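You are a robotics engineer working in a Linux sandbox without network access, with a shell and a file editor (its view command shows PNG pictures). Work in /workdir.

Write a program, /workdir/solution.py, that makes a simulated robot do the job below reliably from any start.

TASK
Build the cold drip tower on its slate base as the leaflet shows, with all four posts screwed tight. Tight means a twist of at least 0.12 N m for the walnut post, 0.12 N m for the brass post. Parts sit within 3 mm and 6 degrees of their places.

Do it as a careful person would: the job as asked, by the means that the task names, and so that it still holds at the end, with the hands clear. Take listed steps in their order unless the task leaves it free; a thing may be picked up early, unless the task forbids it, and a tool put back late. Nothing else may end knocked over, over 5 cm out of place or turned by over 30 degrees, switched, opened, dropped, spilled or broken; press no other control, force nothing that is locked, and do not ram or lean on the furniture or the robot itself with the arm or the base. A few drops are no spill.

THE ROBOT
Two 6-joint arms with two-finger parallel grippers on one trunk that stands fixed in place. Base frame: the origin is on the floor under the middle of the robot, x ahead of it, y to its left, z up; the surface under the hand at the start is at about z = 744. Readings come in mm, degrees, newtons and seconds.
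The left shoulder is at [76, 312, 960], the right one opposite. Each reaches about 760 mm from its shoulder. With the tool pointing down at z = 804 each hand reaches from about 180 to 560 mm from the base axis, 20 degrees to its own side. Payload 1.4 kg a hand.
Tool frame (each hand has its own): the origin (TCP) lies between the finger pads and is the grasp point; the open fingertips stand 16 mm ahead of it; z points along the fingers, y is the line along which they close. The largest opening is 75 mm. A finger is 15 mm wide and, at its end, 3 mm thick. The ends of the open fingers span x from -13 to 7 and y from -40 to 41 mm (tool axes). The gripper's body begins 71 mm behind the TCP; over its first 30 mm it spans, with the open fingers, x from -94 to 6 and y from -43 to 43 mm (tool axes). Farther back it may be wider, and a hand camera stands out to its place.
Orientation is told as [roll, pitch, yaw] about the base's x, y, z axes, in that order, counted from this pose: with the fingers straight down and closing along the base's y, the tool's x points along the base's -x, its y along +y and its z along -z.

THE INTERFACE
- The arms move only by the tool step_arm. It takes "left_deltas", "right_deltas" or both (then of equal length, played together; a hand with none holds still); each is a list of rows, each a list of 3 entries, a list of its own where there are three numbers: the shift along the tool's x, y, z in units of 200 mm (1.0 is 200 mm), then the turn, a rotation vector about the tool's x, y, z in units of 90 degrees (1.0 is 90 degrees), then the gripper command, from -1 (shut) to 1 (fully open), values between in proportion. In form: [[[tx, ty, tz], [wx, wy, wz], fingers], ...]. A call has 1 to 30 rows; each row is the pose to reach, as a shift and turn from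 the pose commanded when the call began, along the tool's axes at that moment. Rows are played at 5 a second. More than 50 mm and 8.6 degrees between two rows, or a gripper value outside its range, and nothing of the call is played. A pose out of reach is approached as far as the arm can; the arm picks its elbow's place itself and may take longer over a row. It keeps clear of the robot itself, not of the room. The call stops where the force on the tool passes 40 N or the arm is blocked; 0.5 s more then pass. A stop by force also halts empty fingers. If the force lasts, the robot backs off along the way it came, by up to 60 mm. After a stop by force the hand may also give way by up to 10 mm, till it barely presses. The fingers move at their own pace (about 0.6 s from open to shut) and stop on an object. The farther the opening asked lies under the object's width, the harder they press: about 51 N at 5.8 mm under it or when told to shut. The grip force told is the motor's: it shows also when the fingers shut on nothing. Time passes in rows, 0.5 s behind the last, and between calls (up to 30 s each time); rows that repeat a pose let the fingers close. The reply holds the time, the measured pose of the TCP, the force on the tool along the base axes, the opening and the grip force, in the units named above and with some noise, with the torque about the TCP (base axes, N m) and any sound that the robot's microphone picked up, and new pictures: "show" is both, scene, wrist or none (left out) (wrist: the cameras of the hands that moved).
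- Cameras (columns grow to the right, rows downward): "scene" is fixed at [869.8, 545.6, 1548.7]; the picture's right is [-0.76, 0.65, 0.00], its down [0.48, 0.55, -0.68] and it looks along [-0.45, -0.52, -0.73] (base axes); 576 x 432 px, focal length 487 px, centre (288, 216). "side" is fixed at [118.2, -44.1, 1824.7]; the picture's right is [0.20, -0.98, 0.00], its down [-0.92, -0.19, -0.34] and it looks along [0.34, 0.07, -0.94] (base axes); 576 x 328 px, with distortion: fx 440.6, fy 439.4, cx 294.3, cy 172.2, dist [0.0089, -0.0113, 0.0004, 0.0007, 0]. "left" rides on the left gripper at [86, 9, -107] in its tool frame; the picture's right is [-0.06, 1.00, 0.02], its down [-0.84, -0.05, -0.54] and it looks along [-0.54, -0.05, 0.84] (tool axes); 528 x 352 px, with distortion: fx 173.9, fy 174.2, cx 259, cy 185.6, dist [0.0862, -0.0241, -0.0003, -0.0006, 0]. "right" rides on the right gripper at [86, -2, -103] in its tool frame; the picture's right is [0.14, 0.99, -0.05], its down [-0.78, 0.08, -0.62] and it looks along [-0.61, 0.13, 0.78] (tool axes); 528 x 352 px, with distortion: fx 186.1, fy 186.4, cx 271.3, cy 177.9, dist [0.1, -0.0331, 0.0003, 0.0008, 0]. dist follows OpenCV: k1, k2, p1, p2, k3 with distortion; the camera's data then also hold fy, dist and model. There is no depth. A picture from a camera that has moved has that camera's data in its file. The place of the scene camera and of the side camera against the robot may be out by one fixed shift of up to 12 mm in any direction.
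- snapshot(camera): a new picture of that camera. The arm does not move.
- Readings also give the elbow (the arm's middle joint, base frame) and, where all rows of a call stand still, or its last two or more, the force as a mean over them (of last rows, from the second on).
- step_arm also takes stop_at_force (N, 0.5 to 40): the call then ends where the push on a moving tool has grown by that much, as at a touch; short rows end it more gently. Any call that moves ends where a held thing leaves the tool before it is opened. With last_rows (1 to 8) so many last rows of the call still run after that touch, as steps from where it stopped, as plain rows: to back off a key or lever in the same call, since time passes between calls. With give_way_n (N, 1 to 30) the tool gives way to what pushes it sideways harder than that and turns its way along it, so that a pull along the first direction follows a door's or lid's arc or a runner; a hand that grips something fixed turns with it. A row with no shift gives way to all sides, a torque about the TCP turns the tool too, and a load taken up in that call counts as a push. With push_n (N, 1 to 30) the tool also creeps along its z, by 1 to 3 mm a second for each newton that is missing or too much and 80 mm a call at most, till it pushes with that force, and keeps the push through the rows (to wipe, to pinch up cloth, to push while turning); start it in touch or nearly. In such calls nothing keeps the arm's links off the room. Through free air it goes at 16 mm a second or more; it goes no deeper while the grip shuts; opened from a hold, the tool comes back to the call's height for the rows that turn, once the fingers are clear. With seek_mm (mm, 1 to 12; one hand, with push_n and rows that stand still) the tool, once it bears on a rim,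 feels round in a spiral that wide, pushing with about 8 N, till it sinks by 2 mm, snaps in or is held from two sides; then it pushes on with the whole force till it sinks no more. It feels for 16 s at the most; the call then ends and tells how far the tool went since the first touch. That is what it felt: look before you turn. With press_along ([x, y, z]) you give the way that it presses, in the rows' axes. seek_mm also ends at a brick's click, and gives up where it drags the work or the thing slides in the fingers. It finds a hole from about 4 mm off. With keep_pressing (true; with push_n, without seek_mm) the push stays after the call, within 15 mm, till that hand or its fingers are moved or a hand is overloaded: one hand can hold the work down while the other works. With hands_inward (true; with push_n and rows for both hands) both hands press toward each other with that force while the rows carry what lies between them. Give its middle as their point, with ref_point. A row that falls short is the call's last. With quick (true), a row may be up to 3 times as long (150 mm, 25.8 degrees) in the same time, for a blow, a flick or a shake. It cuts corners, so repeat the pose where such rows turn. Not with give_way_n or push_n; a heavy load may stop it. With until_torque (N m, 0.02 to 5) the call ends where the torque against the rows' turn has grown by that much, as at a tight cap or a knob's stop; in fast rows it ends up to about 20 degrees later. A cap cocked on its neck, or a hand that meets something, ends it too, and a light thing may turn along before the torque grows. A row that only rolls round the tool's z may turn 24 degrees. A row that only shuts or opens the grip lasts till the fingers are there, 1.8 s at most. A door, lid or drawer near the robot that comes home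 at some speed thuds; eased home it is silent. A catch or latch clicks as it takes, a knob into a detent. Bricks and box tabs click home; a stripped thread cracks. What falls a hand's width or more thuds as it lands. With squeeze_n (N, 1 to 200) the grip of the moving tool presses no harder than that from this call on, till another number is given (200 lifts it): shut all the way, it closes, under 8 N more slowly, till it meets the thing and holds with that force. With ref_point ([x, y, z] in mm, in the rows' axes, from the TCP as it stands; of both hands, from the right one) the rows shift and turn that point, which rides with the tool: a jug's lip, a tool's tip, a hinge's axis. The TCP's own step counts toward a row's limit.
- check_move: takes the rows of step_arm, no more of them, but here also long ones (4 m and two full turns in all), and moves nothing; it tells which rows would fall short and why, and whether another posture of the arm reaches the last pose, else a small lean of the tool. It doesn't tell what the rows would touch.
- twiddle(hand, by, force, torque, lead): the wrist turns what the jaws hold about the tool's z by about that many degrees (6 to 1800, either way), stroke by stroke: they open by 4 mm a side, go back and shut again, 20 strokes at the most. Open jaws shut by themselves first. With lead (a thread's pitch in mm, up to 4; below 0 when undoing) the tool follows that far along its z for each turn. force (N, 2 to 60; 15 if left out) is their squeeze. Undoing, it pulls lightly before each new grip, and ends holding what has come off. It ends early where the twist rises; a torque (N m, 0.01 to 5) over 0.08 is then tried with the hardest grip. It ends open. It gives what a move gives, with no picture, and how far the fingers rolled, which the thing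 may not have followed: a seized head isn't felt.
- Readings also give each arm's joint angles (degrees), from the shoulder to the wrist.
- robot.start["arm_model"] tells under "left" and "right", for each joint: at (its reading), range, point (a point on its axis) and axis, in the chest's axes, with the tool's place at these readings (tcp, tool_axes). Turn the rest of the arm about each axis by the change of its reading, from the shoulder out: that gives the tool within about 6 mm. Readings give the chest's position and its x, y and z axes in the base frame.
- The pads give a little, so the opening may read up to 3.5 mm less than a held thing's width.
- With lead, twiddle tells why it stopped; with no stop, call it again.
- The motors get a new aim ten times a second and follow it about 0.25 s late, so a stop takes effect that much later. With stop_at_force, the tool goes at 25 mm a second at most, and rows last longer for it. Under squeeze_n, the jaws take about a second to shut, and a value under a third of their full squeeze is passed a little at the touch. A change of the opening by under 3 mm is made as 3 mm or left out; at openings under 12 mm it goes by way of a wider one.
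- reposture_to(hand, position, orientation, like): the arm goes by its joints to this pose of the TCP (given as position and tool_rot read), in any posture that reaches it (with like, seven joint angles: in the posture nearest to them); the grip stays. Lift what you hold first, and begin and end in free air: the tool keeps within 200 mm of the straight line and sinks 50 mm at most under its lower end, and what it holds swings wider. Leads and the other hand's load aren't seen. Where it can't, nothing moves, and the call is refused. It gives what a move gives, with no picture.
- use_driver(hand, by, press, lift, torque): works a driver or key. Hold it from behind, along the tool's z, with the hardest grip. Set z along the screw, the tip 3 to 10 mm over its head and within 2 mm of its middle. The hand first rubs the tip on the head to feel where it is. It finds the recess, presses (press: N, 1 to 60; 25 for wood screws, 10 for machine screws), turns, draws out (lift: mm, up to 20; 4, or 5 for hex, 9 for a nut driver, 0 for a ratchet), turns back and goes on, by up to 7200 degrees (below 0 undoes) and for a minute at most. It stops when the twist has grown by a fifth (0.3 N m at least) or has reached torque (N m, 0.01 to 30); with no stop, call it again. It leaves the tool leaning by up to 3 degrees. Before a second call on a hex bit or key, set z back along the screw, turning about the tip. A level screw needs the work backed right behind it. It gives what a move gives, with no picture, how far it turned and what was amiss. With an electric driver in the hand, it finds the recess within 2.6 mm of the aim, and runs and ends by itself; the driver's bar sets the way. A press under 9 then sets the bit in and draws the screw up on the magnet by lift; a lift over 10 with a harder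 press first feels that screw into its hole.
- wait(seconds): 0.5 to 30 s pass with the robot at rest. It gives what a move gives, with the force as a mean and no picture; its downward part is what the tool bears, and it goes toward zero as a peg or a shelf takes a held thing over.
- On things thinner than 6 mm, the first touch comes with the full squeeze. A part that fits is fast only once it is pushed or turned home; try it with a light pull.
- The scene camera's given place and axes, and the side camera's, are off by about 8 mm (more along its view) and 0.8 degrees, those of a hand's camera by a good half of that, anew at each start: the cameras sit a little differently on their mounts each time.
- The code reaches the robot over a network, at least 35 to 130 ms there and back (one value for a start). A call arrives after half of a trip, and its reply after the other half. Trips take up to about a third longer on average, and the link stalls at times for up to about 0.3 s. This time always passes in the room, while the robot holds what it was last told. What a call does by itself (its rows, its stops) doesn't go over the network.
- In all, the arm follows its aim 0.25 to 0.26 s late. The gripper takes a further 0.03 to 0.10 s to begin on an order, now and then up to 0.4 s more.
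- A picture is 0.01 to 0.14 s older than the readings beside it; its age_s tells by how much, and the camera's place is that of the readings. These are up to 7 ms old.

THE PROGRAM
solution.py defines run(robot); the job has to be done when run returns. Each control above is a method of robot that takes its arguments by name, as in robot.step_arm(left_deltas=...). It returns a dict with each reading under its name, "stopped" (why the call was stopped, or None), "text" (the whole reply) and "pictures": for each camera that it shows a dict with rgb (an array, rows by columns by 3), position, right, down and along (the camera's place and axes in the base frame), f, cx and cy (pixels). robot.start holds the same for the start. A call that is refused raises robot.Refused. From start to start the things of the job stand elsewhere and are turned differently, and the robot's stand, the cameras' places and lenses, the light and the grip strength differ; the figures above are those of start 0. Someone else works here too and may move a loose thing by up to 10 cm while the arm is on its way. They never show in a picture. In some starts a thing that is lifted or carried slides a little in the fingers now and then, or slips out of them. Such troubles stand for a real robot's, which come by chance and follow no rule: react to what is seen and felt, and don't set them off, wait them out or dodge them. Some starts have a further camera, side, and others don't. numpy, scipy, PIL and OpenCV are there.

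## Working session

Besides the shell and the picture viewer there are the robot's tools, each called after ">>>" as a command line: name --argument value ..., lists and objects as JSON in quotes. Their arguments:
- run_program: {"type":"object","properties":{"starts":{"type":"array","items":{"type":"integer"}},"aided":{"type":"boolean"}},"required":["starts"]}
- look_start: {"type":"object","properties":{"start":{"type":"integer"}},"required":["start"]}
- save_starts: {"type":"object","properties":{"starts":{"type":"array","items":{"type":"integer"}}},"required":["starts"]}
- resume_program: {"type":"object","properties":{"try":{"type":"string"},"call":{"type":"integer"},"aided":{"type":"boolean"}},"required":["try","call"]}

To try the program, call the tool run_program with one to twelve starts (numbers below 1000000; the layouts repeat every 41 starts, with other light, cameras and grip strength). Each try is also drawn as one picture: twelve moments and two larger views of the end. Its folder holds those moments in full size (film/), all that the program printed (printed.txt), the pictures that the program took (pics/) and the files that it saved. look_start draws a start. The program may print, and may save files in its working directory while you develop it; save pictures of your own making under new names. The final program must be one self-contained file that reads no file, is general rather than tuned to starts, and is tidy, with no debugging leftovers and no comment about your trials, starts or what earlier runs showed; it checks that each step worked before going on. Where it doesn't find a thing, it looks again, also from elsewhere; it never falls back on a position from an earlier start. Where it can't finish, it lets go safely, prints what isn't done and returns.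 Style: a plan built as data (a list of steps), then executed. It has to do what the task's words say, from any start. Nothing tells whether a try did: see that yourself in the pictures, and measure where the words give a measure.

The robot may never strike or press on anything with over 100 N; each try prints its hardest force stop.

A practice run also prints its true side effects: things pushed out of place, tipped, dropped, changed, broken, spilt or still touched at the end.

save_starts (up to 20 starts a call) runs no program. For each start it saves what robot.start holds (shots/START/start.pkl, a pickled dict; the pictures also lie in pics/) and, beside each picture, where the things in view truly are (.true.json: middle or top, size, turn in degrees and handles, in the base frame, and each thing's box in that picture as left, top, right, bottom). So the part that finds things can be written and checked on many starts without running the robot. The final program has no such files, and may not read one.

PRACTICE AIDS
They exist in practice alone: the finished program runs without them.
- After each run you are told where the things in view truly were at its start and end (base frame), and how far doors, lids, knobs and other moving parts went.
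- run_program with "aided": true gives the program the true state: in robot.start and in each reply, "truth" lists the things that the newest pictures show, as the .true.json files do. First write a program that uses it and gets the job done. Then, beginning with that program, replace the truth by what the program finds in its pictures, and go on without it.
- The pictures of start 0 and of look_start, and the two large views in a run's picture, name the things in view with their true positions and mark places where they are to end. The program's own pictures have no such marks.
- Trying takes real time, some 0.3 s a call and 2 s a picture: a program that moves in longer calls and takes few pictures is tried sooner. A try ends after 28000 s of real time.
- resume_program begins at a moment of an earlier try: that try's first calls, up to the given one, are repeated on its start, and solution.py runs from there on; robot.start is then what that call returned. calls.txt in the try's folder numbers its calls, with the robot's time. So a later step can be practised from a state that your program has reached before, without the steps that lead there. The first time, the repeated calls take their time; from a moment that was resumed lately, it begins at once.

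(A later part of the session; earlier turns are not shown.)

View /workdir/tmp/a.png

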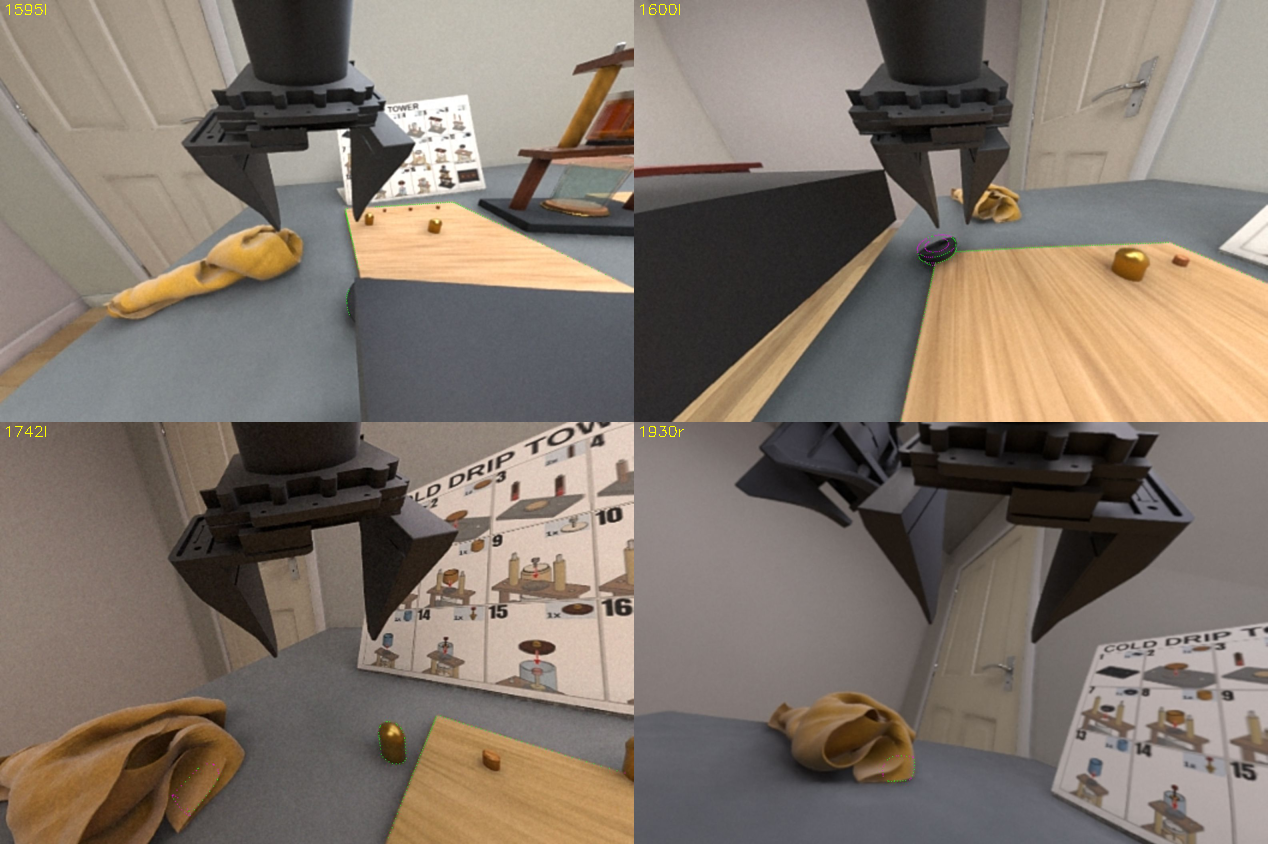

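```bash
cd /workdir && wc -l src/*.py && cat src/i_building.py
```

```text
   202 src/a_geometry.py
   317 src/b_shapes.py
   593 src/c_vision.py
   385 src/d_finding.py
   188 src/e_motion.py
   296 src/f_planning.py
    37 src/g_plan.py
   161 src/h_looking.py
   369 src/i_building.py
  2548 total
# ---------------------------------------------------------------- building

ATTEMPTS = 9
FEELING = [1.0, 1.8, 1.4, 2.4, 1.8, 3.0]
HOVER = 8.0
MOST_LOAD = 36.0
CLEAR_SHARE = 0.56
MOST_TURNS = 7
LIGHT_SQUEEZE, FIRM_SQUEEZE = 17, 42
TIGHT_TWIST = 0.16


class Builder:
    """Carries out the steps of the plan."""

    def __init__(self, robot):
        self.world = World(robot.start)
        self.arms = Arms(robot, self.world)
        self.planner = Planner(self.world, self.arms)
        self.watcher = Watcher(self.world, self.arms, self.planner)
        self.built = {}
        self.grasp = None

    def begin(self):
        self.watcher.survey([step.shape for step in PLAN])
        self.built["base"] = base = self.world.base
        if base.pose[0, 0] < 0:
            base.pose = base.pose @ turn(EZ, 180)

    def carry_out(self, step):
        """Do one step; each failure is followed by a fresh and somewhat different attempt."""
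        failures = []
        for _ in range(ATTEMPTS):
            self.planner.whim = min(len(failures), 4)
            self.watcher.least_share = LEAST_SHARE - 0.03 * min(len(failures), 5)
            try:
                if failures:
                    self.recover(failures)
                if step.name not in self.built:
                    self.bring(step)
                if step.name in self.built:
                    if step.screwed:
                        self.screw(step)
                    return
            except Failed as failure:
                failures.append(failure)
        raise failures[-1] if failures else Failed(f"no hand can bring the {step.name} to its place")

    def seat_of(self, step):
        """The step's seat; where no fit guides the part, it lies halfway from its support's middle to the tower's."""
        scale, supports = self.world.scale, [self.built[name] for name in step.on]
        place = np.array([step.x, 0, step.z]) * scale
        if not step.entry:
            place[:2] += inverse(supports[0].pose)[:2, 3] / 2
        return Seat(supports, shift(place), step.entry * scale, step.clear * scale, step.drop, step.snug, leeway=1.2)

    def loose(self):
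        return [t for t in self.world.things if t.shape in GRIPS and t not in self.built.values()]

    def misfit(self, thing, seat):
        """How far a thing is beside and above a seat, and by what angle it is askew."""
        pose = inverse(self.world.goal(seat)) @ self.world.pose_of(thing, self.arms.postures)
        offset = rotated(self.world.goal(seat), pose[:3, 3])
        turned = 0 if thing.shape.round else abs((heading(pose[:, 0]) + 90) % 180 - 90)
        return norm(offset[:2]), offset[2], max(lean(pose), turned)

    def is_seated(self, thing, seat, proud=0.0):
        beside, above, askew = self.misfit(thing, seat)
        return beside < (3.2 if seat.entry else 2) and -6 < above < max(2.5, 0.12 * seat.entry) + proud and askew < 4.5

    def bring(self, step):
        """Carry the step's part to its seat, or to a resting place on the way."""
        seat = self.seat_of(step)
        spares = [self.seat_of(later) for later in PLAN[PLAN.index(step) + 1:][:1] if later.shape is step.shape]
        grasp = self.grasp or self.choose(step.shape, seat, spares)
        thing, proud = grasp.thing, step.drop if step.screwed else 0
        if not self.grasp and not self.is_seated(thing, seat, proud):
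            self.pick(grasp)
        if self.grasp:
            self.put(thing, grasp.seat)
        final = grasp.seat.supports == seat.supports and norm((grasp.seat.pose - seat.pose)[:3, 3]) < 5
        if final and not self.is_seated(thing, seat, proud):
            self.watcher.examine(thing)
        if self.is_seated(thing, seat, proud):
            self.built[step.name] = thing
            self.attach(thing, seat, proud, (0.8, 0.8, 0.6 + proud / 4, 0.2, 0.2, 0.4))
        elif final:
            raise Failed(f"the {step.name} does not sit in its place")

    def choose(self, shape, seat, spares):
        """A grasp of a loose part of this shape that has just been seen from nearby."""
        for _ in range(4):
            things = [t for t in self.loose() if t.shape is shape]
            if not things:
                self.watcher.seek([shape])
                if all(t.shape is not shape for t in self.loose()):
                    self.world.phantoms = []
                    break
                continue
            grasp = max((self.planner.grasp(t, seat, spares) for t in things),
                        key=lambda grasp: grasp.merit + 100 * bool(grasp.thing.seat))
            eye = (self.world.pose_of(grasp.thing) @ grasp.way[0] @ self.world.mounts[grasp.hand])[:3, 3]
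            if self.watcher.inspect(grasp.thing, grasp.hand, [eye], self.loose()):
                return self.planner.grasp(grasp.thing, seat, spares)
        raise Failed(f"the {shape.name} was not found")

    def pick(self, grasp):
        world, arms, thing, hand, grip = self.world, self.arms, grasp.thing, grasp.hand, grasp.grip
        if not np.isfinite(grasp.merit):
            raise Failed(f"no hand can take the {thing.shape.name} to its place")

        def stance(back=0.0):
            return backed(world.pose_of(thing) @ grasp.way[0], back)

        self.watcher.park(OTHER[hand])
        arms.grip(hand, grip.opening(world.scale, PICK_SPARE))
        self.watcher.go(hand, stance(BACK))
        self.watcher.expect([hand], [thing])
        arms.glide(hand, stance(BACK - 12), stance(16))
        arms.settle(hand, stance(16), learning=0.3)
        self.watcher.expect([hand], [thing])
        arms.glide(hand, stance(10), stance(), step=4)
        for allowed in (1.5, 2.2, 4.5):
            arms.settle(hand, stance())
            if norm((stance() - arms.tool(hand))[:3, 3]) < allowed:
                break
        else:
            raise Failed(f"the fingers did not get round the {thing.shape.name}")
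        width = arms.grip(hand, 0, squeeze_n=grip.squeeze)
        if abs(width - grip.width * world.scale) > 4:
            raise Failed(f"the fingers did not close on the {thing.shape.name}")
        miss = twist_between(np.eye(4), inverse(arms.tool(hand)) @ stance()) * (1, 0, 1, 0, 1, 0)
        way, held = world.pose_of(thing) @ grasp.way, twisted(np.eye(4), miss) @ inverse(grasp.way[0])
        spread = (1.5, 1.2, 1.5, 4, 2, 3) if grip.aside else (1.5, 0.6, 1.5, 1, 2.5, 1)
        world.reset(thing, held, spread, shift(EZ * grip.bite - held[:3, 3]), holder=hand)
        self.grasp = grasp
        arms.glide(hand, *way[1:], step=5)
        self.check_grip()
        self.watcher.expect([hand], [thing])

    def is_gripping(self):
        return self.arms.postures[self.grasp.hand].opening > self.grasp.grip.width * self.world.scale - 5

    def check_grip(self):
        if not self.is_gripping():
            raise Failed(f"the {self.grasp.thing.shape.name} slipped out of the fingers")

    def tool_for(self, thing, near, goal):
        """The tool's pose that brings the held thing to the goal, turned as little as may be from `near`."""
        pose = aligned(near @ thing.pose, goal[:3, 2])
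        if not thing.shape.round:
            pose = goal @ turn(EZ, 180 * (pose[:3, 0] @ goal[:3, 0] < 0))
        return shift(goal[:3, 3] - pose[:3, 3]) @ pose @ inverse(thing.pose)

    def watch_way(self, hand, seat, way, eyes=()):
        """Bring the other hand to watch this one's way into a seat; returns whether that was possible."""
        return self.watcher.watch(OTHER[hand], raised(self.world.goal(seat), seat.entry + 8)[:3, 3],
                                  [(way[-2] @ self.world.mounts[hand])[:3, 3], *eyes], 25,
                                  other_way=[*way, raised(way[0], 15), backed(way[-1], BACK)])

    def arrive(self, hand, seat, way):
        """Bring the hand to the start of its way in, and the other hand to watch; returns those that can see."""
        world, watcher, other = self.world, self.watcher, OTHER[hand]
        start = inverse(world.goal(seat)) @ way[0]
        watching = self.watch_way(hand, seat, way)
        if watching:
            watcher.expect([other], seat.supports)
        if not watching or watcher.route(hand, world.goal(seat) @ start) is None:
            watcher.park(other)
            watching = False
        watcher.go(hand, world.goal(seat) @ start)
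        return [hand, other] if watching or self.watch_way(hand, seat, way) else [hand]

    def put(self, thing, seat):
        """Lower the held thing into a seat under the eyes of both cameras, and let go."""
        world, arms, watcher, hand = self.world, self.arms, self.watcher, thing.holder
        way = self.planner.way_in(thing, seat)
        if way is None:
            raise Failed(f"the {thing.shape.name} cannot be put down the way it is held")

        def tool(height):
            return self.tool_for(thing, way[-1], raised(world.goal(seat), height))

        def look(doubt=0.0):
            self.check_grip()
            world.loosen(thing.slot, doubt * np.array((1.5, 0.2, 1.5, 0.5, 2, 0.5)), shift(-thing.pose[:3, 3]))
            return watcher.expect(hands, [thing] + seat.supports)

        hands = self.arrive(hand, seat, way)
        look(doubt=1)
        if seat.clear:
            way = way @ inverse(way[-1]) @ tool(seat.drop)
            arms.settle(hand, way[0], learning=0.3)
            look()
            arms.glide(hand, *way[1:-2])
        arms.settle(hand, tool(seat.entry + HOVER + 5), learning=0.3)
        unclear = look() < CLEAR_SHARE
        for count, radius in enumerate(FEELING):
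            arms.settle(hand, tool(seat.entry + HOVER), learning=0.25)
            if (count in (2, 4) or unclear and not count) and self.watch_way(hand, seat, way, [arms.views[OTHER[hand]].eye]):
                hands = [hand, OTHER[hand]]
                look(doubt=1)
            look()
            if self.misfit(thing, seat)[0] > 2:
                arms.settle(hand, tool(seat.entry + HOVER), learning=0.25)
                look()
            if seat.entry > seat.drop:
                arms.feel(hand, tool(seat.entry), HOVER, min(6, seat.entry + 1.5), radius)
            else:
                arms.lower(hand, tool(0), seat.entry + HOVER, 1.5)
            load = 0
            for _ in range(3 * seat.snug):
                load = arms.lower(hand, tool(seat.entry), -6, 10, max(load, 0))
            look(doubt=0.4)
            if self.has_entered(thing, seat):
                break
        else:
            raise Failed(f"the {thing.shape.name} did not go into its place")
        for extra in (2, 3, 3, 4, 6, 9):
            above = self.misfit(thing, seat)[1]
            if seat.snug:
                load = arms.lower(hand, tool(above), 0, np.clip(above + extra, 1, 20), np.clip(load, 0, MOST_LOAD))
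            elif above < 2 or (above < seat.drop + 1.5 and seat.drop > 3.5):
                break
            else:
                arms.lower(hand, tool(above), 0, min(20, above + extra - seat.drop * (seat.drop > 8)))
            look()
        self.let_go(thing, seat)
        arms.glide(hand, backed(arms.tool(hand), BACK), step=6)
        watcher.expect(hands, [thing])

    def has_entered(self, thing, seat):
        beside, above, askew = self.misfit(thing, seat)
        above += thing.shape.round * thing.shape.radius * max(0, askew - 3) * RAD
        return (beside < seat.leeway and above < max(2.5, seat.drop + 1)
                or seat.entry > 0 and beside < 4 and above < max(seat.entry - 3, seat.entry / 2))

    def attach(self, thing, seat, height, spread):
        """Note that a thing stands at this height over a seat."""
        parent = seat.supports[0] if len(seat.supports) == 1 else seat.supports[0].parent
        pose = raised(self.world.goal(seat), height)
        self.world.reset(thing, inverse(self.world.pose_of(parent)) @ pose, spread, parent=parent)

    def let_go(self, thing, seat):
        hand, above = thing.holder, self.misfit(thing, seat)[1]
        self.arms.grip(hand, self.planner.widest_opening(thing))
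        self.arms.droops[hand], self.grasp = DROOP, None
        self.attach(thing, seat, min(max(above, 0), 6) / 2, np.array((1.2, 1.2, 2, 1.5, 1.5, 1)) / (1 + seat.snug))
        thing.seat = seat

    def screw(self, step):
        """Run a post down in light strokes, each begun with a firm twist, until that twist meets resistance."""
        world, arms, post = self.world, self.arms, self.built[step.name]
        opening = GRIPS[post.shape][0].opening(world.scale, 22)
        hand, holds = self.planner.sweep(post, opening)

        def stroke():
            return shift(world.pose_of(post)[:3, 3]) @ holds

        def look():
            world.loosen(post.slot, (0, 0, 0.8, 0, 0, 0))
            world.loosen(world.base.slot, 2 * LOOSE_DRIFT)
            self.watcher.expect([hand], [post, post.parent])

        def twist():
            arms.follow(hand, stroke()[[1, 2, 2]])
            return arms.reply[hand + "_torque"][2]

        self.watcher.park(OTHER[hand])
        self.watcher.go(hand, backed(stroke()[0], BACK))
        arms.grip(hand, opening)
        look()
        idle = []
        for _ in range(3):
            arms.glide(hand, stroke()[0])
            idle.append(twist())
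        arms.glide(hand, stroke()[0])
        tight, turned = 0, 0
        while tight < 2 and turned < MOST_TURNS * 360:
            look()
            arms.grip(hand, 0, squeeze_n=FIRM_SQUEEZE)
            tight = tight + 1 if twist() - np.mean(idle) > TIGHT_TWIST else 0
            if not tight:
                arms.grip(hand, 0, squeeze_n=LIGHT_SQUEEZE)
                arms.follow(hand, stroke()[3:])
            arms.grip(hand, opening)
            back = stroke()[:2 if tight else -1][::-1]
            arms.follow(hand, back)
            turned += STROKE_STEP * len(back)
        arms.glide(hand, backed(stroke()[0], BACK))
        look()
        self.watcher.examine(post)
        if tight < 2 or not self.is_seated(post, self.seat_of(step)):
            raise Failed(f"the {step.name} did not come tight")
        self.attach(post, self.seat_of(step), 0, (0.4, 0.4, 0.5, 0.2, 0.2, 0.4))

    def recover(self, failures):
        """Bring the hands into free air after a failure, and look for what has been lost."""
        world, arms, watcher, failure = self.world, self.arms, self.watcher, failures[-1]
        lost = None
        if self.grasp:
            thing, hand, seat = self.grasp.thing, self.grasp.hand, self.grasp.seat
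            arms.grip(hand, 0)
            if not self.is_gripping():
                if self.misfit(thing, seat)[0] < 10:
                    self.attach(thing, seat, 0, (3, 3, 3, 4, 4, 2))
                    thing.seat = seat
                else:
                    lost = thing.shape, watcher.middle(thing)
                    world.things.remove(thing)
                arms.droops[hand], self.grasp = DROOP, None
        for hand in SIDE:
            self.withdraw(hand)
        if lost:
            watcher.seek([lost[0]], lost[1])
        elif isinstance(failure, Missed) and failure.thing in self.built.values():
            if self.grasp:
                watcher.park(self.grasp.hand)
            watcher.seek([BASE], world.base.pose[:3, 3])
        elif self.grasp and len(failures) % 2 == 0:
            self.set_down()

    def withdraw(self, hand):
        arms, planner = self.arms, self.planner
        empty = hand in self.watcher.free_hands()
        if empty and arms.openings[hand] == 0:
            arms.grip(hand, min(FULL_OPENING, arms.postures[hand].opening + RELEASE_SPARE))
        if planner.clearance(hand, arms.joints(hand), planner.tool_balls(hand)) < 8:
            poses = backed(arms.tool(hand), np.linspace(BACK, 8, 7)) if empty else raised(arms.tool(hand), np.linspace(LIFT, 5, 5))
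            poses = poses[planner.room(hand, backward(self.world.stands[hand], poses)) > 1]
            if len(poses):
                arms.glide(hand, poses[0], step=6)

    def set_down(self):
        """Put the held thing on any free place."""
        thing = self.grasp.thing
        for lying in (False, True):
            for seat in self.planner.resting_places(thing, lying):
                if self.planner.way_in(thing, seat) is not None:
                    self.grasp.seat = seat
                    return self.put(thing, seat)
        raise Failed(f"no place was found to set the {thing.shape.name} down")

    def finish(self):
        """Leave the hands empty and clear of the work."""
        for _ in range(3):
            try:
                for hand in SIDE:
                    self.withdraw(hand)
                if self.grasp and self.is_gripping():
                    self.set_down()
                for hand in SIDE:
                    self.watcher.park(hand)
                return
            except Failed as failure:
                print(f"While clearing the hands: {failure}.")


def run(robot):
    builder, steps = Builder(robot), list(PLAN)
    try:
        builder.begin()
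        while steps:
            builder.carry_out(steps[0])
            steps.pop(0)
    except Failed as failure:
        print(f"Stopped, because {failure}. Not done: {', '.join(step.name for step in steps)}.")
    if builder.built:
        builder.finish()
```

```bash
cd /workdir && cat src/f_planning.py
```

```text
# ---------------------------------------------------------------- planning

TRAVEL_GAP = 18.0
BODY_GAP = 6.0
ARM_GAP = 24.0
LIFT = 45.0
BACK = 56.0
APPROACH = 16.0
STROKE_STEP = 8
PICK_SPARE, RELEASE_SPARE = 16.0, 8.0
TILTS = np.r_[-126:-36:12, -36:90:6, 90:140:12]


@dataclass(frozen=True)
class Grip:
    """Where the pads hold a part, its width there, the pads' point along the tool, and the squeeze."""
    height: float
    width: float
    bite: float = 10.0
    squeeze: float = 30.0
    ahead: float = 0.0
    aside: float = 0.0
    cost: float = 0.0

    def opening(self, scale, spare):
        return min(FULL_OPENING, self.width * scale + spare)

    def holds(self, scale, tilts):
        """The tool's pose in the part's frame, for each tilt."""
        return tool_pose(np.array([self.ahead, self.aside, self.height]) * scale, 0, tilts) @ shift(-EZ * self.bite)


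DECK_GRIPS = ([Grip(9.5, 58, squeeze=50, ahead=x, cost=abs(x) / 2) for x in (0, -22, 22)]
              + [Grip(8.5, 10.5, squeeze=50, aside=y, cost=8) for y in (-24, 24)])
GRIPS = {
    COASTER: [Grip(8.5, 57, squeeze=20)],
    WALNUT_POST: [Grip(84, 19.8, 4), Grip(70, 19.8, 11, cost=10)],
    SERVER: [Grip(56, 55, 4, 25)],
    LONG_DECK: DECK_GRIPS,
    BRASS_POST: [Grip(87, 18, 4, 50), Grip(70, 18, 11, 50, cost=10)],
    RING: [Grip(15.5, 47.8, squeeze=20)] + [Grip(15.5, 10, squeeze=20, ahead=-1.5, aside=y, cost=3) for y in (-19, 19)],
    AMBER_GLASS: [Grip(54, 54, 4, 25), Grip(60, 54, 8, 25, cost=3)],
    FILTER: [Grip(38, 13.6, squeeze=50), Grip(35.5, 13.6, 13, 50, cost=10)],
    SPREADER: [Grip(12.5, 55.8, squeeze=20)],
    SHORT_DECK: DECK_GRIPS,
    BLUE_GLASS: [Grip(60, 54, 4, 25)],
    NOZZLE: [Grip(74.5, 14.8), Grip(72, 14.8, 13, cost=10)],
    COVER: [Grip(22, 14)],
    FINIAL: [Grip(16, 18.3), Grip(14, 18.3, 13, cost=10)],
}


@dataclass
class Grasp:
    """One hand's way to take a part: the tool's way out in the part's frame, and the seat that it leads to."""
    thing: Thing
    hand: str
    grip: Grip
    way: np.ndarray
    seat: Seat
    merit: float


def way_out(tools, pose, seat):
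    """The poses by which each tool lifts a part; out of a deep seat it leans back, which saves reach."""
    if not seat:
        return raised(tools[..., None, :, :], np.linspace(0, LIFT, 3))
    way = raised(tools[..., None, :, :], np.linspace(0, seat.entry + APPROACH - seat.drop, 3))
    if seat.clear > seat.entry:
        foot = shift(pose[:3, 3])
        leaning = foot @ turn(tools[..., None, :3, 1], np.array([-8, -16, -28])) @ inverse(foot) @ tools[..., None, :, :]
        rises = np.linspace(seat.entry, seat.clear, 4)[1:] + APPROACH - seat.drop
        way = np.concatenate([way, raised(leaning, rises)], axis=-3)
    return way


class Planner:
    """Finds grasps, viewpoints and ways that keep the arms clear of everything."""

    def __init__(self, world, arms):
        self.world, self.arms = world, arms
        self.random = np.random.default_rng(1)
        self.whim = 0.0

    def tool_balls(self, hand, opening=None, cargo=()):
        """Spheres over the hand and what it carries, given as (shape, pose in the tool) or as held now."""
        world = self.world
        if opening is None:
            opening = self.arms.postures[hand].opening
            cargo = [(t.shape, t.pose) for t in world.things if t.holder == hand]
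        return np.concatenate([hand_balls(opening, world.mounts[hand])]
                              + [moved_balls(pose, shape.balls() * world.scale) for shape, pose in cargo])

    def balls_at(self, hand, joints, tool_balls=None):
        tool_balls = self.tool_balls(hand) if tool_balls is None else tool_balls
        return arm_balls(link_frames(self.world.stands[hand], joints), tool_balls)

    def gaps(self, balls, ignore=(), other_arm=None, berth=ARM_GAP, grazing=False):
        """The least distance to any obstacle for each set of spheres; grazing fingers may touch the table."""
        world = self.world
        centres, radii = balls[..., :3].reshape(-1, 3), balls[..., 3].ravel()
        floor = centres[:, 2] - world.table
        gaps = world.clutter.query(centres, distance_upper_bound=100)[0] - 12
        for thing in world.things:
            if not thing.holder and thing not in ignore:
                pose, shape = world.pose_of(thing), thing.shape
                reach = world.scale * (shape.radius + shape.height * np.sin(lean(pose) * RAD)) + 2 * TRAVEL_GAP
                near = np.flatnonzero(np.abs(centres[:, 1] - pose[1, 3]) < reach + radii)
                near = near[np.abs(centres[near, 0] - pose[0, 3]) < reach + radii[near]]
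                distance = shape.distance(placed(inverse(pose), centres[near]) / world.scale) * world.scale
                nearest = floor if shape is BOARD else gaps
                nearest[near] = np.minimum(nearest[near], distance)
        if other_arm is not None:
            for group in (other_arm[other_arm[:, 3] < 15], other_arm[other_arm[:, 3] >= 15]):
                distance, index = cKDTree(group[:, :3]).query(centres, 3, distance_upper_bound=150)
                gaps = np.minimum(gaps, (distance - np.r_[group[:, 3], 0][index]).min(axis=1) - berth)
        floor = np.where(grazing & (floor > radii * 1.5 - 3), np.inf, floor)
        return (np.minimum(gaps, floor) - radii).reshape(balls.shape[:-1]).min(axis=-1)

    def clearance(self, hand, joints, tool_balls, **options):
        """The same for the arm at true joint angles; the robot's body counts both truly and as the joints read."""
        gaps = self.gaps(self.balls_at(hand, joints, tool_balls), **options)
        for angles in (joints, joints - self.arms.offsets(hand)):
            balls = arm_balls(link_frames(STANDS[hand], angles), tool_balls[:HAND_BALL_COUNT])[..., 3:, :]
            to_body, near = np.full(balls.shape[:-1], np.inf), balls[..., 0] < 250
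            to_body[near] = depth_outside(ROBOT_SOLIDS, balls[near, :3]).min(axis=-1) - balls[near, 3]
            gaps = np.minimum(gaps, to_body.min(axis=-1) - BODY_GAP)
        return gaps

    def route(self, hand, goal):
        """Corners of a free way from where the arm is to these true joint angles, or None."""
        stand, start, tool_balls = self.world.stands[hand], self.arms.joints(hand), self.tool_balls(hand)
        other = self.balls_at(OTHER[hand], self.arms.joints(OTHER[hand]))

        def gaps(joints):
            return self.clearance(hand, joints, tool_balls, other_arm=other)

        ends = np.array([start, goal])
        places, end_gaps = forward(stand, ends)[:, :3, 3], gaps(ends)

        def free(a, b, margin):
            way = np.linspace(a, b, int(np.max(np.abs(b - a) / (1.5, 2, 2, 4, 5, 8))) + 3)
            away = norm(forward(stand, way)[:, None, :3, 3] - places)
            needed = np.minimum(margin, np.min(end_gaps - 2 + np.maximum(away - 40, 0) / 8, axis=1))
            return all(np.all(gaps(way[k::3]) > needed[k::3]) for k in range(3))

        if free(start, goal, TRAVEL_GAP):
            return [goal]
        poses = forward(stand, start + self.random.random((400, 1)).round(1) * (goal - start))
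        detours = self.random.normal(size=(400, 6)) * (50, 50, 50, 12, 12, 12) + (-20, 0, 90, 0, -12, 0)
        vias = backward(stand, twisted(poses, detours * self.random.uniform(0.3, 2.5, (400, 1))))
        vias = vias[self.room(hand, vias) > 3]
        vias = vias[np.argsort(norm(vias - start) + norm(vias - goal))]
        vias = vias[gaps(vias) > TRAVEL_GAP + 5]
        vias = vias[::len(vias) // 60 + 1]
        for margin in (TRAVEL_GAP, TRAVEL_GAP / 2):
            firsts, lasts = [], []
            for via in vias:
                first, last = free(start, via, margin), free(via, goal, margin)
                if first and last:
                    return [via, goal]
                firsts, lasts = firsts + [via] * first, lasts + [via] * last
            for first, last in sorted(product(firsts, lasts), key=lambda pair: norm(pair[0] - pair[1]))[:60]:
                if free(first, last, margin):
                    return [first, last, goal]
        return None

    def room(self, hand, joints):
        """How far the joints are from their ends, both truly and as they read."""
        return np.minimum(joint_room(joints), joint_room(joints - self.arms.offsets(hand)))

    def stances(self, hand, thing, seat, holds, opening):
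        """For each hold, the merit and the tool's way out of the best stance at a seat, or where the thing is."""
        world, shape, balls = self.world, thing.shape, self.tool_balls(hand, opening)
        pose = raised(world.goal(seat), seat.drop) if seat else world.pose_of(thing)
        tools = pose @ turn(EZ, np.arange(0, 360, 10 if shape.round else 180)) @ holds[:, None]
        ways = way_out(tools, pose, seat or thing.seat)
        joints = backward(world.stands[hand], np.concatenate([ways, backed(tools[:, :, None], (BACK / 2, BACK))], axis=2))
        room = self.room(hand, joints).min(axis=-1)
        body = moved_balls(holds, balls[2 * len(FINGER_BALLS):]) / world.scale
        apart = np.all(shape.distance(body[..., :3]) > body[..., 3] + 2, axis=1)
        tilts, rolls = heading(-tools[..., 2, [2, 0]]), np.abs(tools[..., 2, 1])
        fit = (room > 2) & (np.abs(tilts) < 96) & (rolls < 0.5) & apart[:, None] & (pose[1, 3] * SIDE[hand] > -260)
        merits = np.full(room.shape, -np.inf)
        if fit.any():
            gaps = self.clearance(hand, joints[fit], balls, ignore=[thing], grazing=True).min(axis=-1)
            wrist = np.abs(joints[fit][:, 0, 4:]).sum(axis=-1)
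            merits[fit] = np.where(gaps > 0.5, -40 / np.clip(gaps, 0.5, 15) - 40 / room[fit] - wrist / 80, -np.inf)
        merits += self.whim * self.random.normal(size=merits.shape) - ((tilts - 15) / 31) ** 2 - 20 * rolls ** 2
        return merits.max(axis=1), ways[np.arange(len(holds)), merits.argmax(axis=1)]

    def all_stances(self, thing, place, spare):
        """The same for each hand and grip, and each tilt."""
        scale = self.world.scale
        return map(np.array, zip(*[self.stances(hand, thing, place, grip.holds(scale, TILTS), grip.opening(scale, spare))
                                   for hand, grip in product(SIDE, GRIPS[thing.shape])]))

    def way_in(self, thing, seat):
        """The tool's poses that bring a held thing down to a seat, or None."""
        opening = self.arms.postures[thing.holder].opening + RELEASE_SPARE / 2
        merits, ways = self.stances(thing.holder, thing, seat, inverse(thing.pose)[None], opening)
        return ways[0, ::-1] if np.isfinite(merits[0]) else None

    def resting_places(self, thing, lying=False):
        """Some free seats for a part on the table, the boards and the base, or in its holder."""
        world, shape = self.world, thing.shape
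        seats = [Seat([t], np.eye(4), HOLDER.height * world.scale) for t in world.things
                 if t.shape is HOLDER and shape is NOZZLE and not lying]
        attitude = lying_attitude(shape, world.scale) if lying else np.eye(4)
        slabs = [t for t in world.things if t.shape in (BASE, BOARD) and not lying]
        for support, height in [(world.base, 0)] + [(t, 2 * t.shape.box[2] * world.scale) for t in slabs]:
            spots = at_height(self.random.uniform((230, -520), (560, 520), (1500, 2)), support.pose[2, 3] + height)
            poses = shift(spots) @ turn(EZ, self.random.uniform(-90, 90, len(spots))) @ attitude
            balls = moved_balls(poses, shape.balls() * world.scale)
            if height:
                extent = np.abs(placed(inverse(support.pose), balls[..., :3])[..., :2])
                free = (extent < support.shape.box[:2] * world.scale - 6).all(axis=(1, 2))
            else:
                free = (on_map(world.bare, balls) > 12).all(axis=1)
            for peg in world.pegs:
                free &= (norm(balls[..., :2] - peg).min(axis=1) > 12) & (norm(spots[:, :2] - peg) > shape.radius)
            poses, balls = poses[free], balls[free]
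            balls[..., 2] += 12
            poses = poses[self.gaps(balls, [thing]) > 9][:24]
            poses = poses[np.argsort(np.abs(poses[:, 1, 3]) * self.random.random(len(poses)))[:12 if lying else 5]]
            seats += [Seat([support], inverse(support.pose) @ pose) for pose in poses]
        return seats

    def grasp(self, thing, seat, spare_seats):
        """The best way to take a part to its seat, or else to a resting place from where that is easier."""
        pose, kinds = self.world.pose_of(thing), list(product(SIDE, GRIPS[thing.shape]))
        costs = np.array([[grip.cost] for _, grip in kinds])
        picks, ways = self.all_stances(thing, None, PICK_SPARE)
        places, _ = self.all_stances(thing, seat, RELEASE_SPARE)
        merits, target = picks + places - costs, seat
        if merits.max() < picks.max() + places.max() - 20:
            rests = spare_seats + self.resting_places(thing) + (self.resting_places(thing, True) if is_lying(pose) else [])
            for rest in rests:
                there, _ = self.all_stances(thing, rest, PICK_SPARE)
                detour = picks + there - costs + np.max(there + places - costs) - 8 - rest.entry / 4
                if detour.max() > merits.max():
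                    merits, target = detour, rest
        best = np.unravel_index(merits.argmax(), merits.shape)
        return Grasp(thing, *kinds[best[0]], inverse(pose) @ ways[best], target, merits[best])

    def sweep(self, post, opening):
        """The hand and its poses about the post's foot, in clockwise order, of the best stroke for screwing."""
        tilts, best = np.arange(-12, 67, 6), (-np.inf,)
        holds = turn(EZ, np.arange(200, -201, -STROKE_STEP)) @ GRIPS[post.shape][0].holds(self.world.scale, tilts)[:, None]
        tools = backed((shift(self.world.pose_of(post)[:3, 3]) @ holds)[:, :, None], (0, BACK))
        for hand in SIDE:
            joints = backward(self.world.stands[hand], tools)
            gaps = self.clearance(hand, joints, self.tool_balls(hand, opening), ignore=[post])
            fit = (self.room(hand, joints) > (5, 2)).all(axis=-1) & (gaps > 7).all(axis=-1)
            for k, row in enumerate(fit):
                ends = np.flatnonzero(np.diff(np.r_[0, row, 0])).reshape(-1, 2)
                for first, last in ends[ends[:, 1] - ends[:, 0] > 5]:
                    best = max(best, (np.log(last - first) - abs(tilts[k]) / 40, hand, k, first, last))
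        if len(best) == 1:
            raise Failed(f"no hand can turn the {post.shape.name}")
        _, hand, k, first, last = best
        return hand, holds[k, first:last]

    def widest_opening(self, thing):
        """How far the hand that holds a thing may open where it is."""
        hand = thing.holder
        openings = np.minimum(self.arms.postures[hand].opening + np.array([PICK_SPARE, 12, RELEASE_SPARE]), FULL_OPENING)
        gaps = [self.clearance(hand, self.arms.joints(hand), self.tool_balls(hand, opening), ignore=[thing], grazing=True)
                for opening in openings]
        return openings[np.argmax(np.array(gaps) > min(3, gaps[-1] - 1))]

    def viewpoint(self, hand, target, other_arm, eyes, steepness, lowest):
        """True joint angles from which the hand's camera sees the target, and not as the given eyes do."""
        world, view, count = self.world, self.arms.views[hand], 12000
        azimuth, elevation, distance, pan, dip = self.random.uniform(
            (0, -5, 135, -45, -5), (360, 85, 380, 45, 50), (count, 5)).T
        ways = (turn(EZ, azimuth) @ turn(EY, elevation))[:, :3, 0]
        tools = tool_pose(target - ways * distance[:, None], azimuth + pan, 90 - elevation - dip)
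        tools = tools @ shift(-world.mounts[hand][:3, 3])
        joints = backward(world.stands[hand], tools)
        surroundings = target + np.r_[28 * np.eye(3), -28 * np.eye(3), list(product((-60, 60), (-60, 60), (-40, -130)))]
        surroundings[6:, 2] = np.maximum(surroundings[6:, 2], world.table)
        seen = view.sees(placed(view.pose @ inverse(tools @ world.mounts[hand]), surroundings))[1]
        merits = -distance / 50 - np.abs(elevation - steepness) / 20 - norm(joints - self.arms.joints(hand)) / 150
        merits += seen.sum(axis=1) / 3 - norm(joints[:, 3:]) / 70
        merits += 6 * np.min([norm(np.cross(ways, unit(target - eye))) for eye in eyes], axis=0, initial=1)
        fit = (self.room(hand, joints) > 3) & seen[:, :6].all(axis=1) & (tools[:, 2, 3] > world.table + lowest)
        order = np.argsort(-merits)
        order = order[fit[order]][:400]
        if len(order) == 0:
            return None
        sights = target - ways[order, None] * np.linspace(36, distance[order], 40, axis=1)[..., None]
        without_cargo = other_arm[other_arm[:, 3] >= FINGER_BALLS[:, 3].min()]
        good = self.gaps(at_height(sights, 0), other_arm=without_cargo, berth=5) > 1
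        good &= self.clearance(hand, joints[order], self.tool_balls(hand), other_arm=other_arm) > TRAVEL_GAP + 6
        return joints[order[good][0]] if good.any() else None
```

```bash
cd /workdir && cat src/h_looking.py src/g_plan.py
```

```text
# ----------------------------------------------------------------- looking

# Places in free air from which the left hand surveys the table: x, y, z, azimuth and tilt.
LOOKOUTS = [(270, 440, 945, 0, 0), (400, 450, 940, -20, 5), (490, 400, 940, -60, 10), (480, 260, 940, 0, 20),
            (520, 330, 940, 60, 15), (370, 250, 940, 40, 0), (260, 250, 940, 0, -5), (260, 60, 940, -10, 0),
            (380, 60, 940, -70, 0), (470, 100, 940, 40, 10), (520, 60, 1000, -30, 45), (450, 150, 1080, -50, 40)]
REST = (260, 460, 1000, 30, 0)
LEAST_SHARE, GONE_SHARE = 0.5, 0.3
NEAR = 140.0


def lookout(hand, x, y, z, azimuth, tilt):
    return tool_pose((x, y * SIDE[hand], z), azimuth * SIDE[hand], tilt)


class Watcher:
    """Brings the hand cameras to where they see something, and keeps the world model true."""

    def __init__(self, world, arms, planner):
        self.world, self.arms, self.planner = world, arms, planner
        self.least_share = LEAST_SHARE
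        self.forgotten, self.doubted = [], []

    def route(self, hand, pose):
        return self.planner.route(hand, backward(self.world.stands[hand], pose))

    def go(self, hand, pose):
        corners = self.route(hand, pose) or self.route(hand, pose)
        if not corners:
            raise Failed(f"no free way was found for the {hand} arm")
        self.arms.travel(hand, corners)

    def park(self, hand):
        rest = lookout(hand, *REST)
        if norm(twist_between(self.arms.tool(hand), rest)) > 45:
            self.go(hand, rest)
        if self.arms.openings[hand] < FULL_OPENING and hand in self.free_hands():
            self.arms.grip(hand, FULL_OPENING)

    def free_hands(self):
        return [hand for hand in SIDE if all(thing.holder != hand for thing in self.world.things)]

    def middle(self, thing):
        return placed(self.world.pose_of(thing, self.arms.postures), EZ * thing.shape.height * self.world.scale / 2)

    def survey(self, shapes):
        views = []
        for hand in sorted(SIDE, key=lambda hand: -self.arms.tool(hand)[2, 3]):
            tool = self.arms.tool(hand)
            self.arms.glide(hand, raised(tool, max(0, 960 - tool[2, 3])), lookout(hand, *REST), step=30)
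        for hand, place in product(SIDE, LOOKOUTS + [REST]):
            with suppress(Failed):
                self.arms.glide(hand, lookout(hand, *place), step=35)
            views.append(self.arms.look(hand))
        survey(self.world, views, shapes)
        self.world.covariance *= 4

    def watch(self, hand, target, eyes, steepness, lowest=75, other_way=()):
        """Bring a camera to see the target, clear of the other hand's way; returns whether that was possible."""
        other = OTHER[hand]
        joints = [self.arms.joints(other)] + [backward(self.world.stands[other], pose) for pose in other_way]
        other_arm = self.planner.balls_at(other, np.array(joints)).reshape(-1, 4)
        for _ in range(3):
            viewpoint = self.planner.viewpoint(hand, target, other_arm, eyes, steepness, lowest)
            corners = viewpoint is not None and self.planner.route(hand, viewpoint)
            if corners:
                self.arms.travel(hand, corners)
                return True
        return False

    def observe(self, hands, wanted):
        """Take pictures and fit the wanted things and their neighbours; returns the shown shares."""
        things = [t for t in self.world.things if t in wanted
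                  or norm((self.middle(t) - self.middle(wanted[0]))[:2]) < NEAR + t.shape.radius]
        return track(self.world, [self.arms.look(hand) for hand in hands], things, wanted, self.least_share)

    def expect(self, hands, wanted):
        """The same, but the wanted things have to be there; returns the least of their shares."""
        shares = self.observe(hands, wanted)
        for thing in wanted:
            if shares.get(thing, 1) < self.least_share - (0.15 if thing.holder or thing.parent else 0):
                raise Missed(thing)
        return min(shares.get(thing, 1) for thing in wanted)

    def examine(self, thing):
        """Look afresh at a thing that has been put on another, from two sides at once."""
        self.world.loosen(thing.slot, (1.5, 1.5, 2, 2, 2, 1))
        hands = []
        for hand in self.free_hands():
            eyes = [(self.arms.tool(side) @ self.world.mounts[side])[:3, 3] for side in SIDE]
            if self.watch(hand, self.middle(thing), eyes, 20):
                hands.append(hand)
        self.expect(hands or self.free_hands(), [thing, thing.parent])

    def look_around(self, where):
        views, target = [], np.r_[where[:2], self.world.table + 30]
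        for hand in self.free_hands():
            if where[1] * SIDE[hand] > -200 or len(self.free_hands()) == 1:
                for steepness in (75, 45, 60, 45):
                    if self.watch(hand, target, [view.eye for view in views], steepness, lowest=170):
                        views.append(self.arms.look(hand))
                self.park(hand)
        return views

    def look_everywhere(self):
        views = []
        for hand in self.free_hands():
            for place in LOOKOUTS + self.planner.random.uniform(-1, 1, (len(LOOKOUTS), 5)) * (30, 60, 10, 30, 5):
                joints = backward(self.world.stands[hand], lookout(hand, *place))
                if (self.planner.room(hand, joints) > 3
                        and self.planner.clearance(hand, joints, self.planner.tool_balls(hand)) > 1.5 * TRAVEL_GAP):
                    self.go(hand, lookout(hand, *place))
                    views.append(self.arms.look(hand))
            self.park(hand)
        return views

    def forget(self, thing):
        """Take a thing out of the world; a place that has misled twice is passed over from then on."""
        self.world.things.remove(thing)
        ghost = Thing(thing.shape, self.world.pose_of(thing, self.arms.postures), thing.slot)
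        if any(t.shape is ghost.shape and norm((t.pose - ghost.pose)[:3, 3]) < 12 for t in self.forgotten):
            self.world.phantoms.append(ghost)
        self.forgotten.append(ghost)

    def seek(self, shapes, where=None):
        """Look for parts around a place, or all over the table."""
        for hand in self.free_hands():
            self.park(hand)
        views = self.look_everywhere() if where is None else self.look_around(where)
        if views and shapes == [BASE]:
            find_base_again(Finder(self.world, views))
        elif views:
            standing = [t for t in self.world.things if not t.holder]
            Adjustment(self.world, views).fit_edges(standing, standing)
            find_parts(Finder(self.world, views), shapes, where)

    def inspect(self, thing, hand, eyes, loose):
        """Whether a part is where it is believed to be; it and its loose neighbours are sought anew if not."""
        where, shares = self.middle(thing), {}
        for other in loose:
            self.world.loosen(other.slot, (0.7, 0.7, 0.3, 0.1, 0.1, 0.3))
        for looker, steepness in ((hand, 45), (hand, 70), (OTHER[hand], 45)):
            self.park(OTHER[looker])
            if self.watch(looker, where, eyes, steepness, lowest=100):
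                shares = self.observe([looker], [thing])
                eyes = [self.arms.views[looker].eye]
            if shares.get(thing, 0) >= self.least_share:
                break
        there = shares.get(thing, 0) >= self.least_share
        gone = [t for t in loose
                if (not there if t is thing else shares.get(t, 1) < GONE_SHARE and t not in self.doubted)]
        for other in gone:
            self.forget(other)
        if gone:
            known = list(self.world.things)
            self.seek([other.shape for other in gone], where)
            found = [t.shape for t in self.world.things if t not in known]
            kept = [t for t in gone if t is not thing and t.shape not in found]
            self.world.things += kept
            self.doubted += kept
        return there
# -------------------------------------------------------------------- plan

@dataclass(frozen=True)
class Step:
    """Put a part on earlier ones, at x and z in their frames; the other figures are those of a Seat."""
    name: str
    shape: Shape
    on: list
    x: float
    z: float
    entry: float
    clear: float = 0.0
    drop: float = 0.0
    snug: bool = False
    screwed: bool = False


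PLAN = [
    Step("cork coaster", COASTER, ["base"], 0, BASE_TOP, 3.5, drop=4),
    Step("first walnut post", WALNUT_POST, ["base"], WALNUT_X, BASE_TOP, 11, drop=4, screwed=True),
    Step("second walnut post", WALNUT_POST, ["base"], -WALNUT_X, BASE_TOP, 11, drop=4, screwed=True),
    Step("glass server", SERVER, ["cork coaster"], 0, COASTER.height, 0),
    Step("long deck", LONG_DECK, ["first walnut post", "second walnut post"], 0, WALNUT_TOP, 10.5),
    Step("first brass post", BRASS_POST, ["long deck"], BRASS_X, DECK_TOP, 11, drop=4, screwed=True),
    Step("second brass post", BRASS_POST, ["long deck"], -BRASS_X, DECK_TOP, 11, drop=4, screwed=True),
    Step("lower seat ring", RING, ["long deck"], 0, DECK_TOP - 7.8, 7.8, drop=5),
    Step("amber glass", AMBER_GLASS, ["lower seat ring"], 0, RING.height - 14, 14),
    Step("white filter", FILTER, ["amber glass"], 0, GLASS_FLOOR, AMBER_GLASS.height - GLASS_FLOOR, snug=True),
    Step("drip spreader", SPREADER, ["amber glass"], 0, AMBER_GLASS.height - 5.6, 5.6, drop=3),
    Step("short deck", SHORT_DECK, ["first brass post", "second brass post"], 0, BRASS_TOP, 23),
    Step("upper seat ring", RING, ["short deck"], 0, DECK_TOP - 7.8, 7.8, drop=5),
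    Step("blue glass", BLUE_GLASS, ["upper seat ring"], 0, RING.height - 14, 14),
    Step("drip nozzle", NOZZLE, ["blue glass"], 0, GLASS_FLOOR - 26, 26, BLUE_GLASS.height - GLASS_FLOOR + 26, drop=17),
    Step("walnut cover", COVER, ["blue glass"], 0, BLUE_GLASS.height - 6, 6),
    Step("first finial", FINIAL, ["first brass post"], 0, BRASS_TOP + DECK_TOP, 11, drop=3),
    Step("second finial", FINIAL, ["second brass post"], 0, BRASS_TOP + DECK_TOP, 11, drop=3),
]
```

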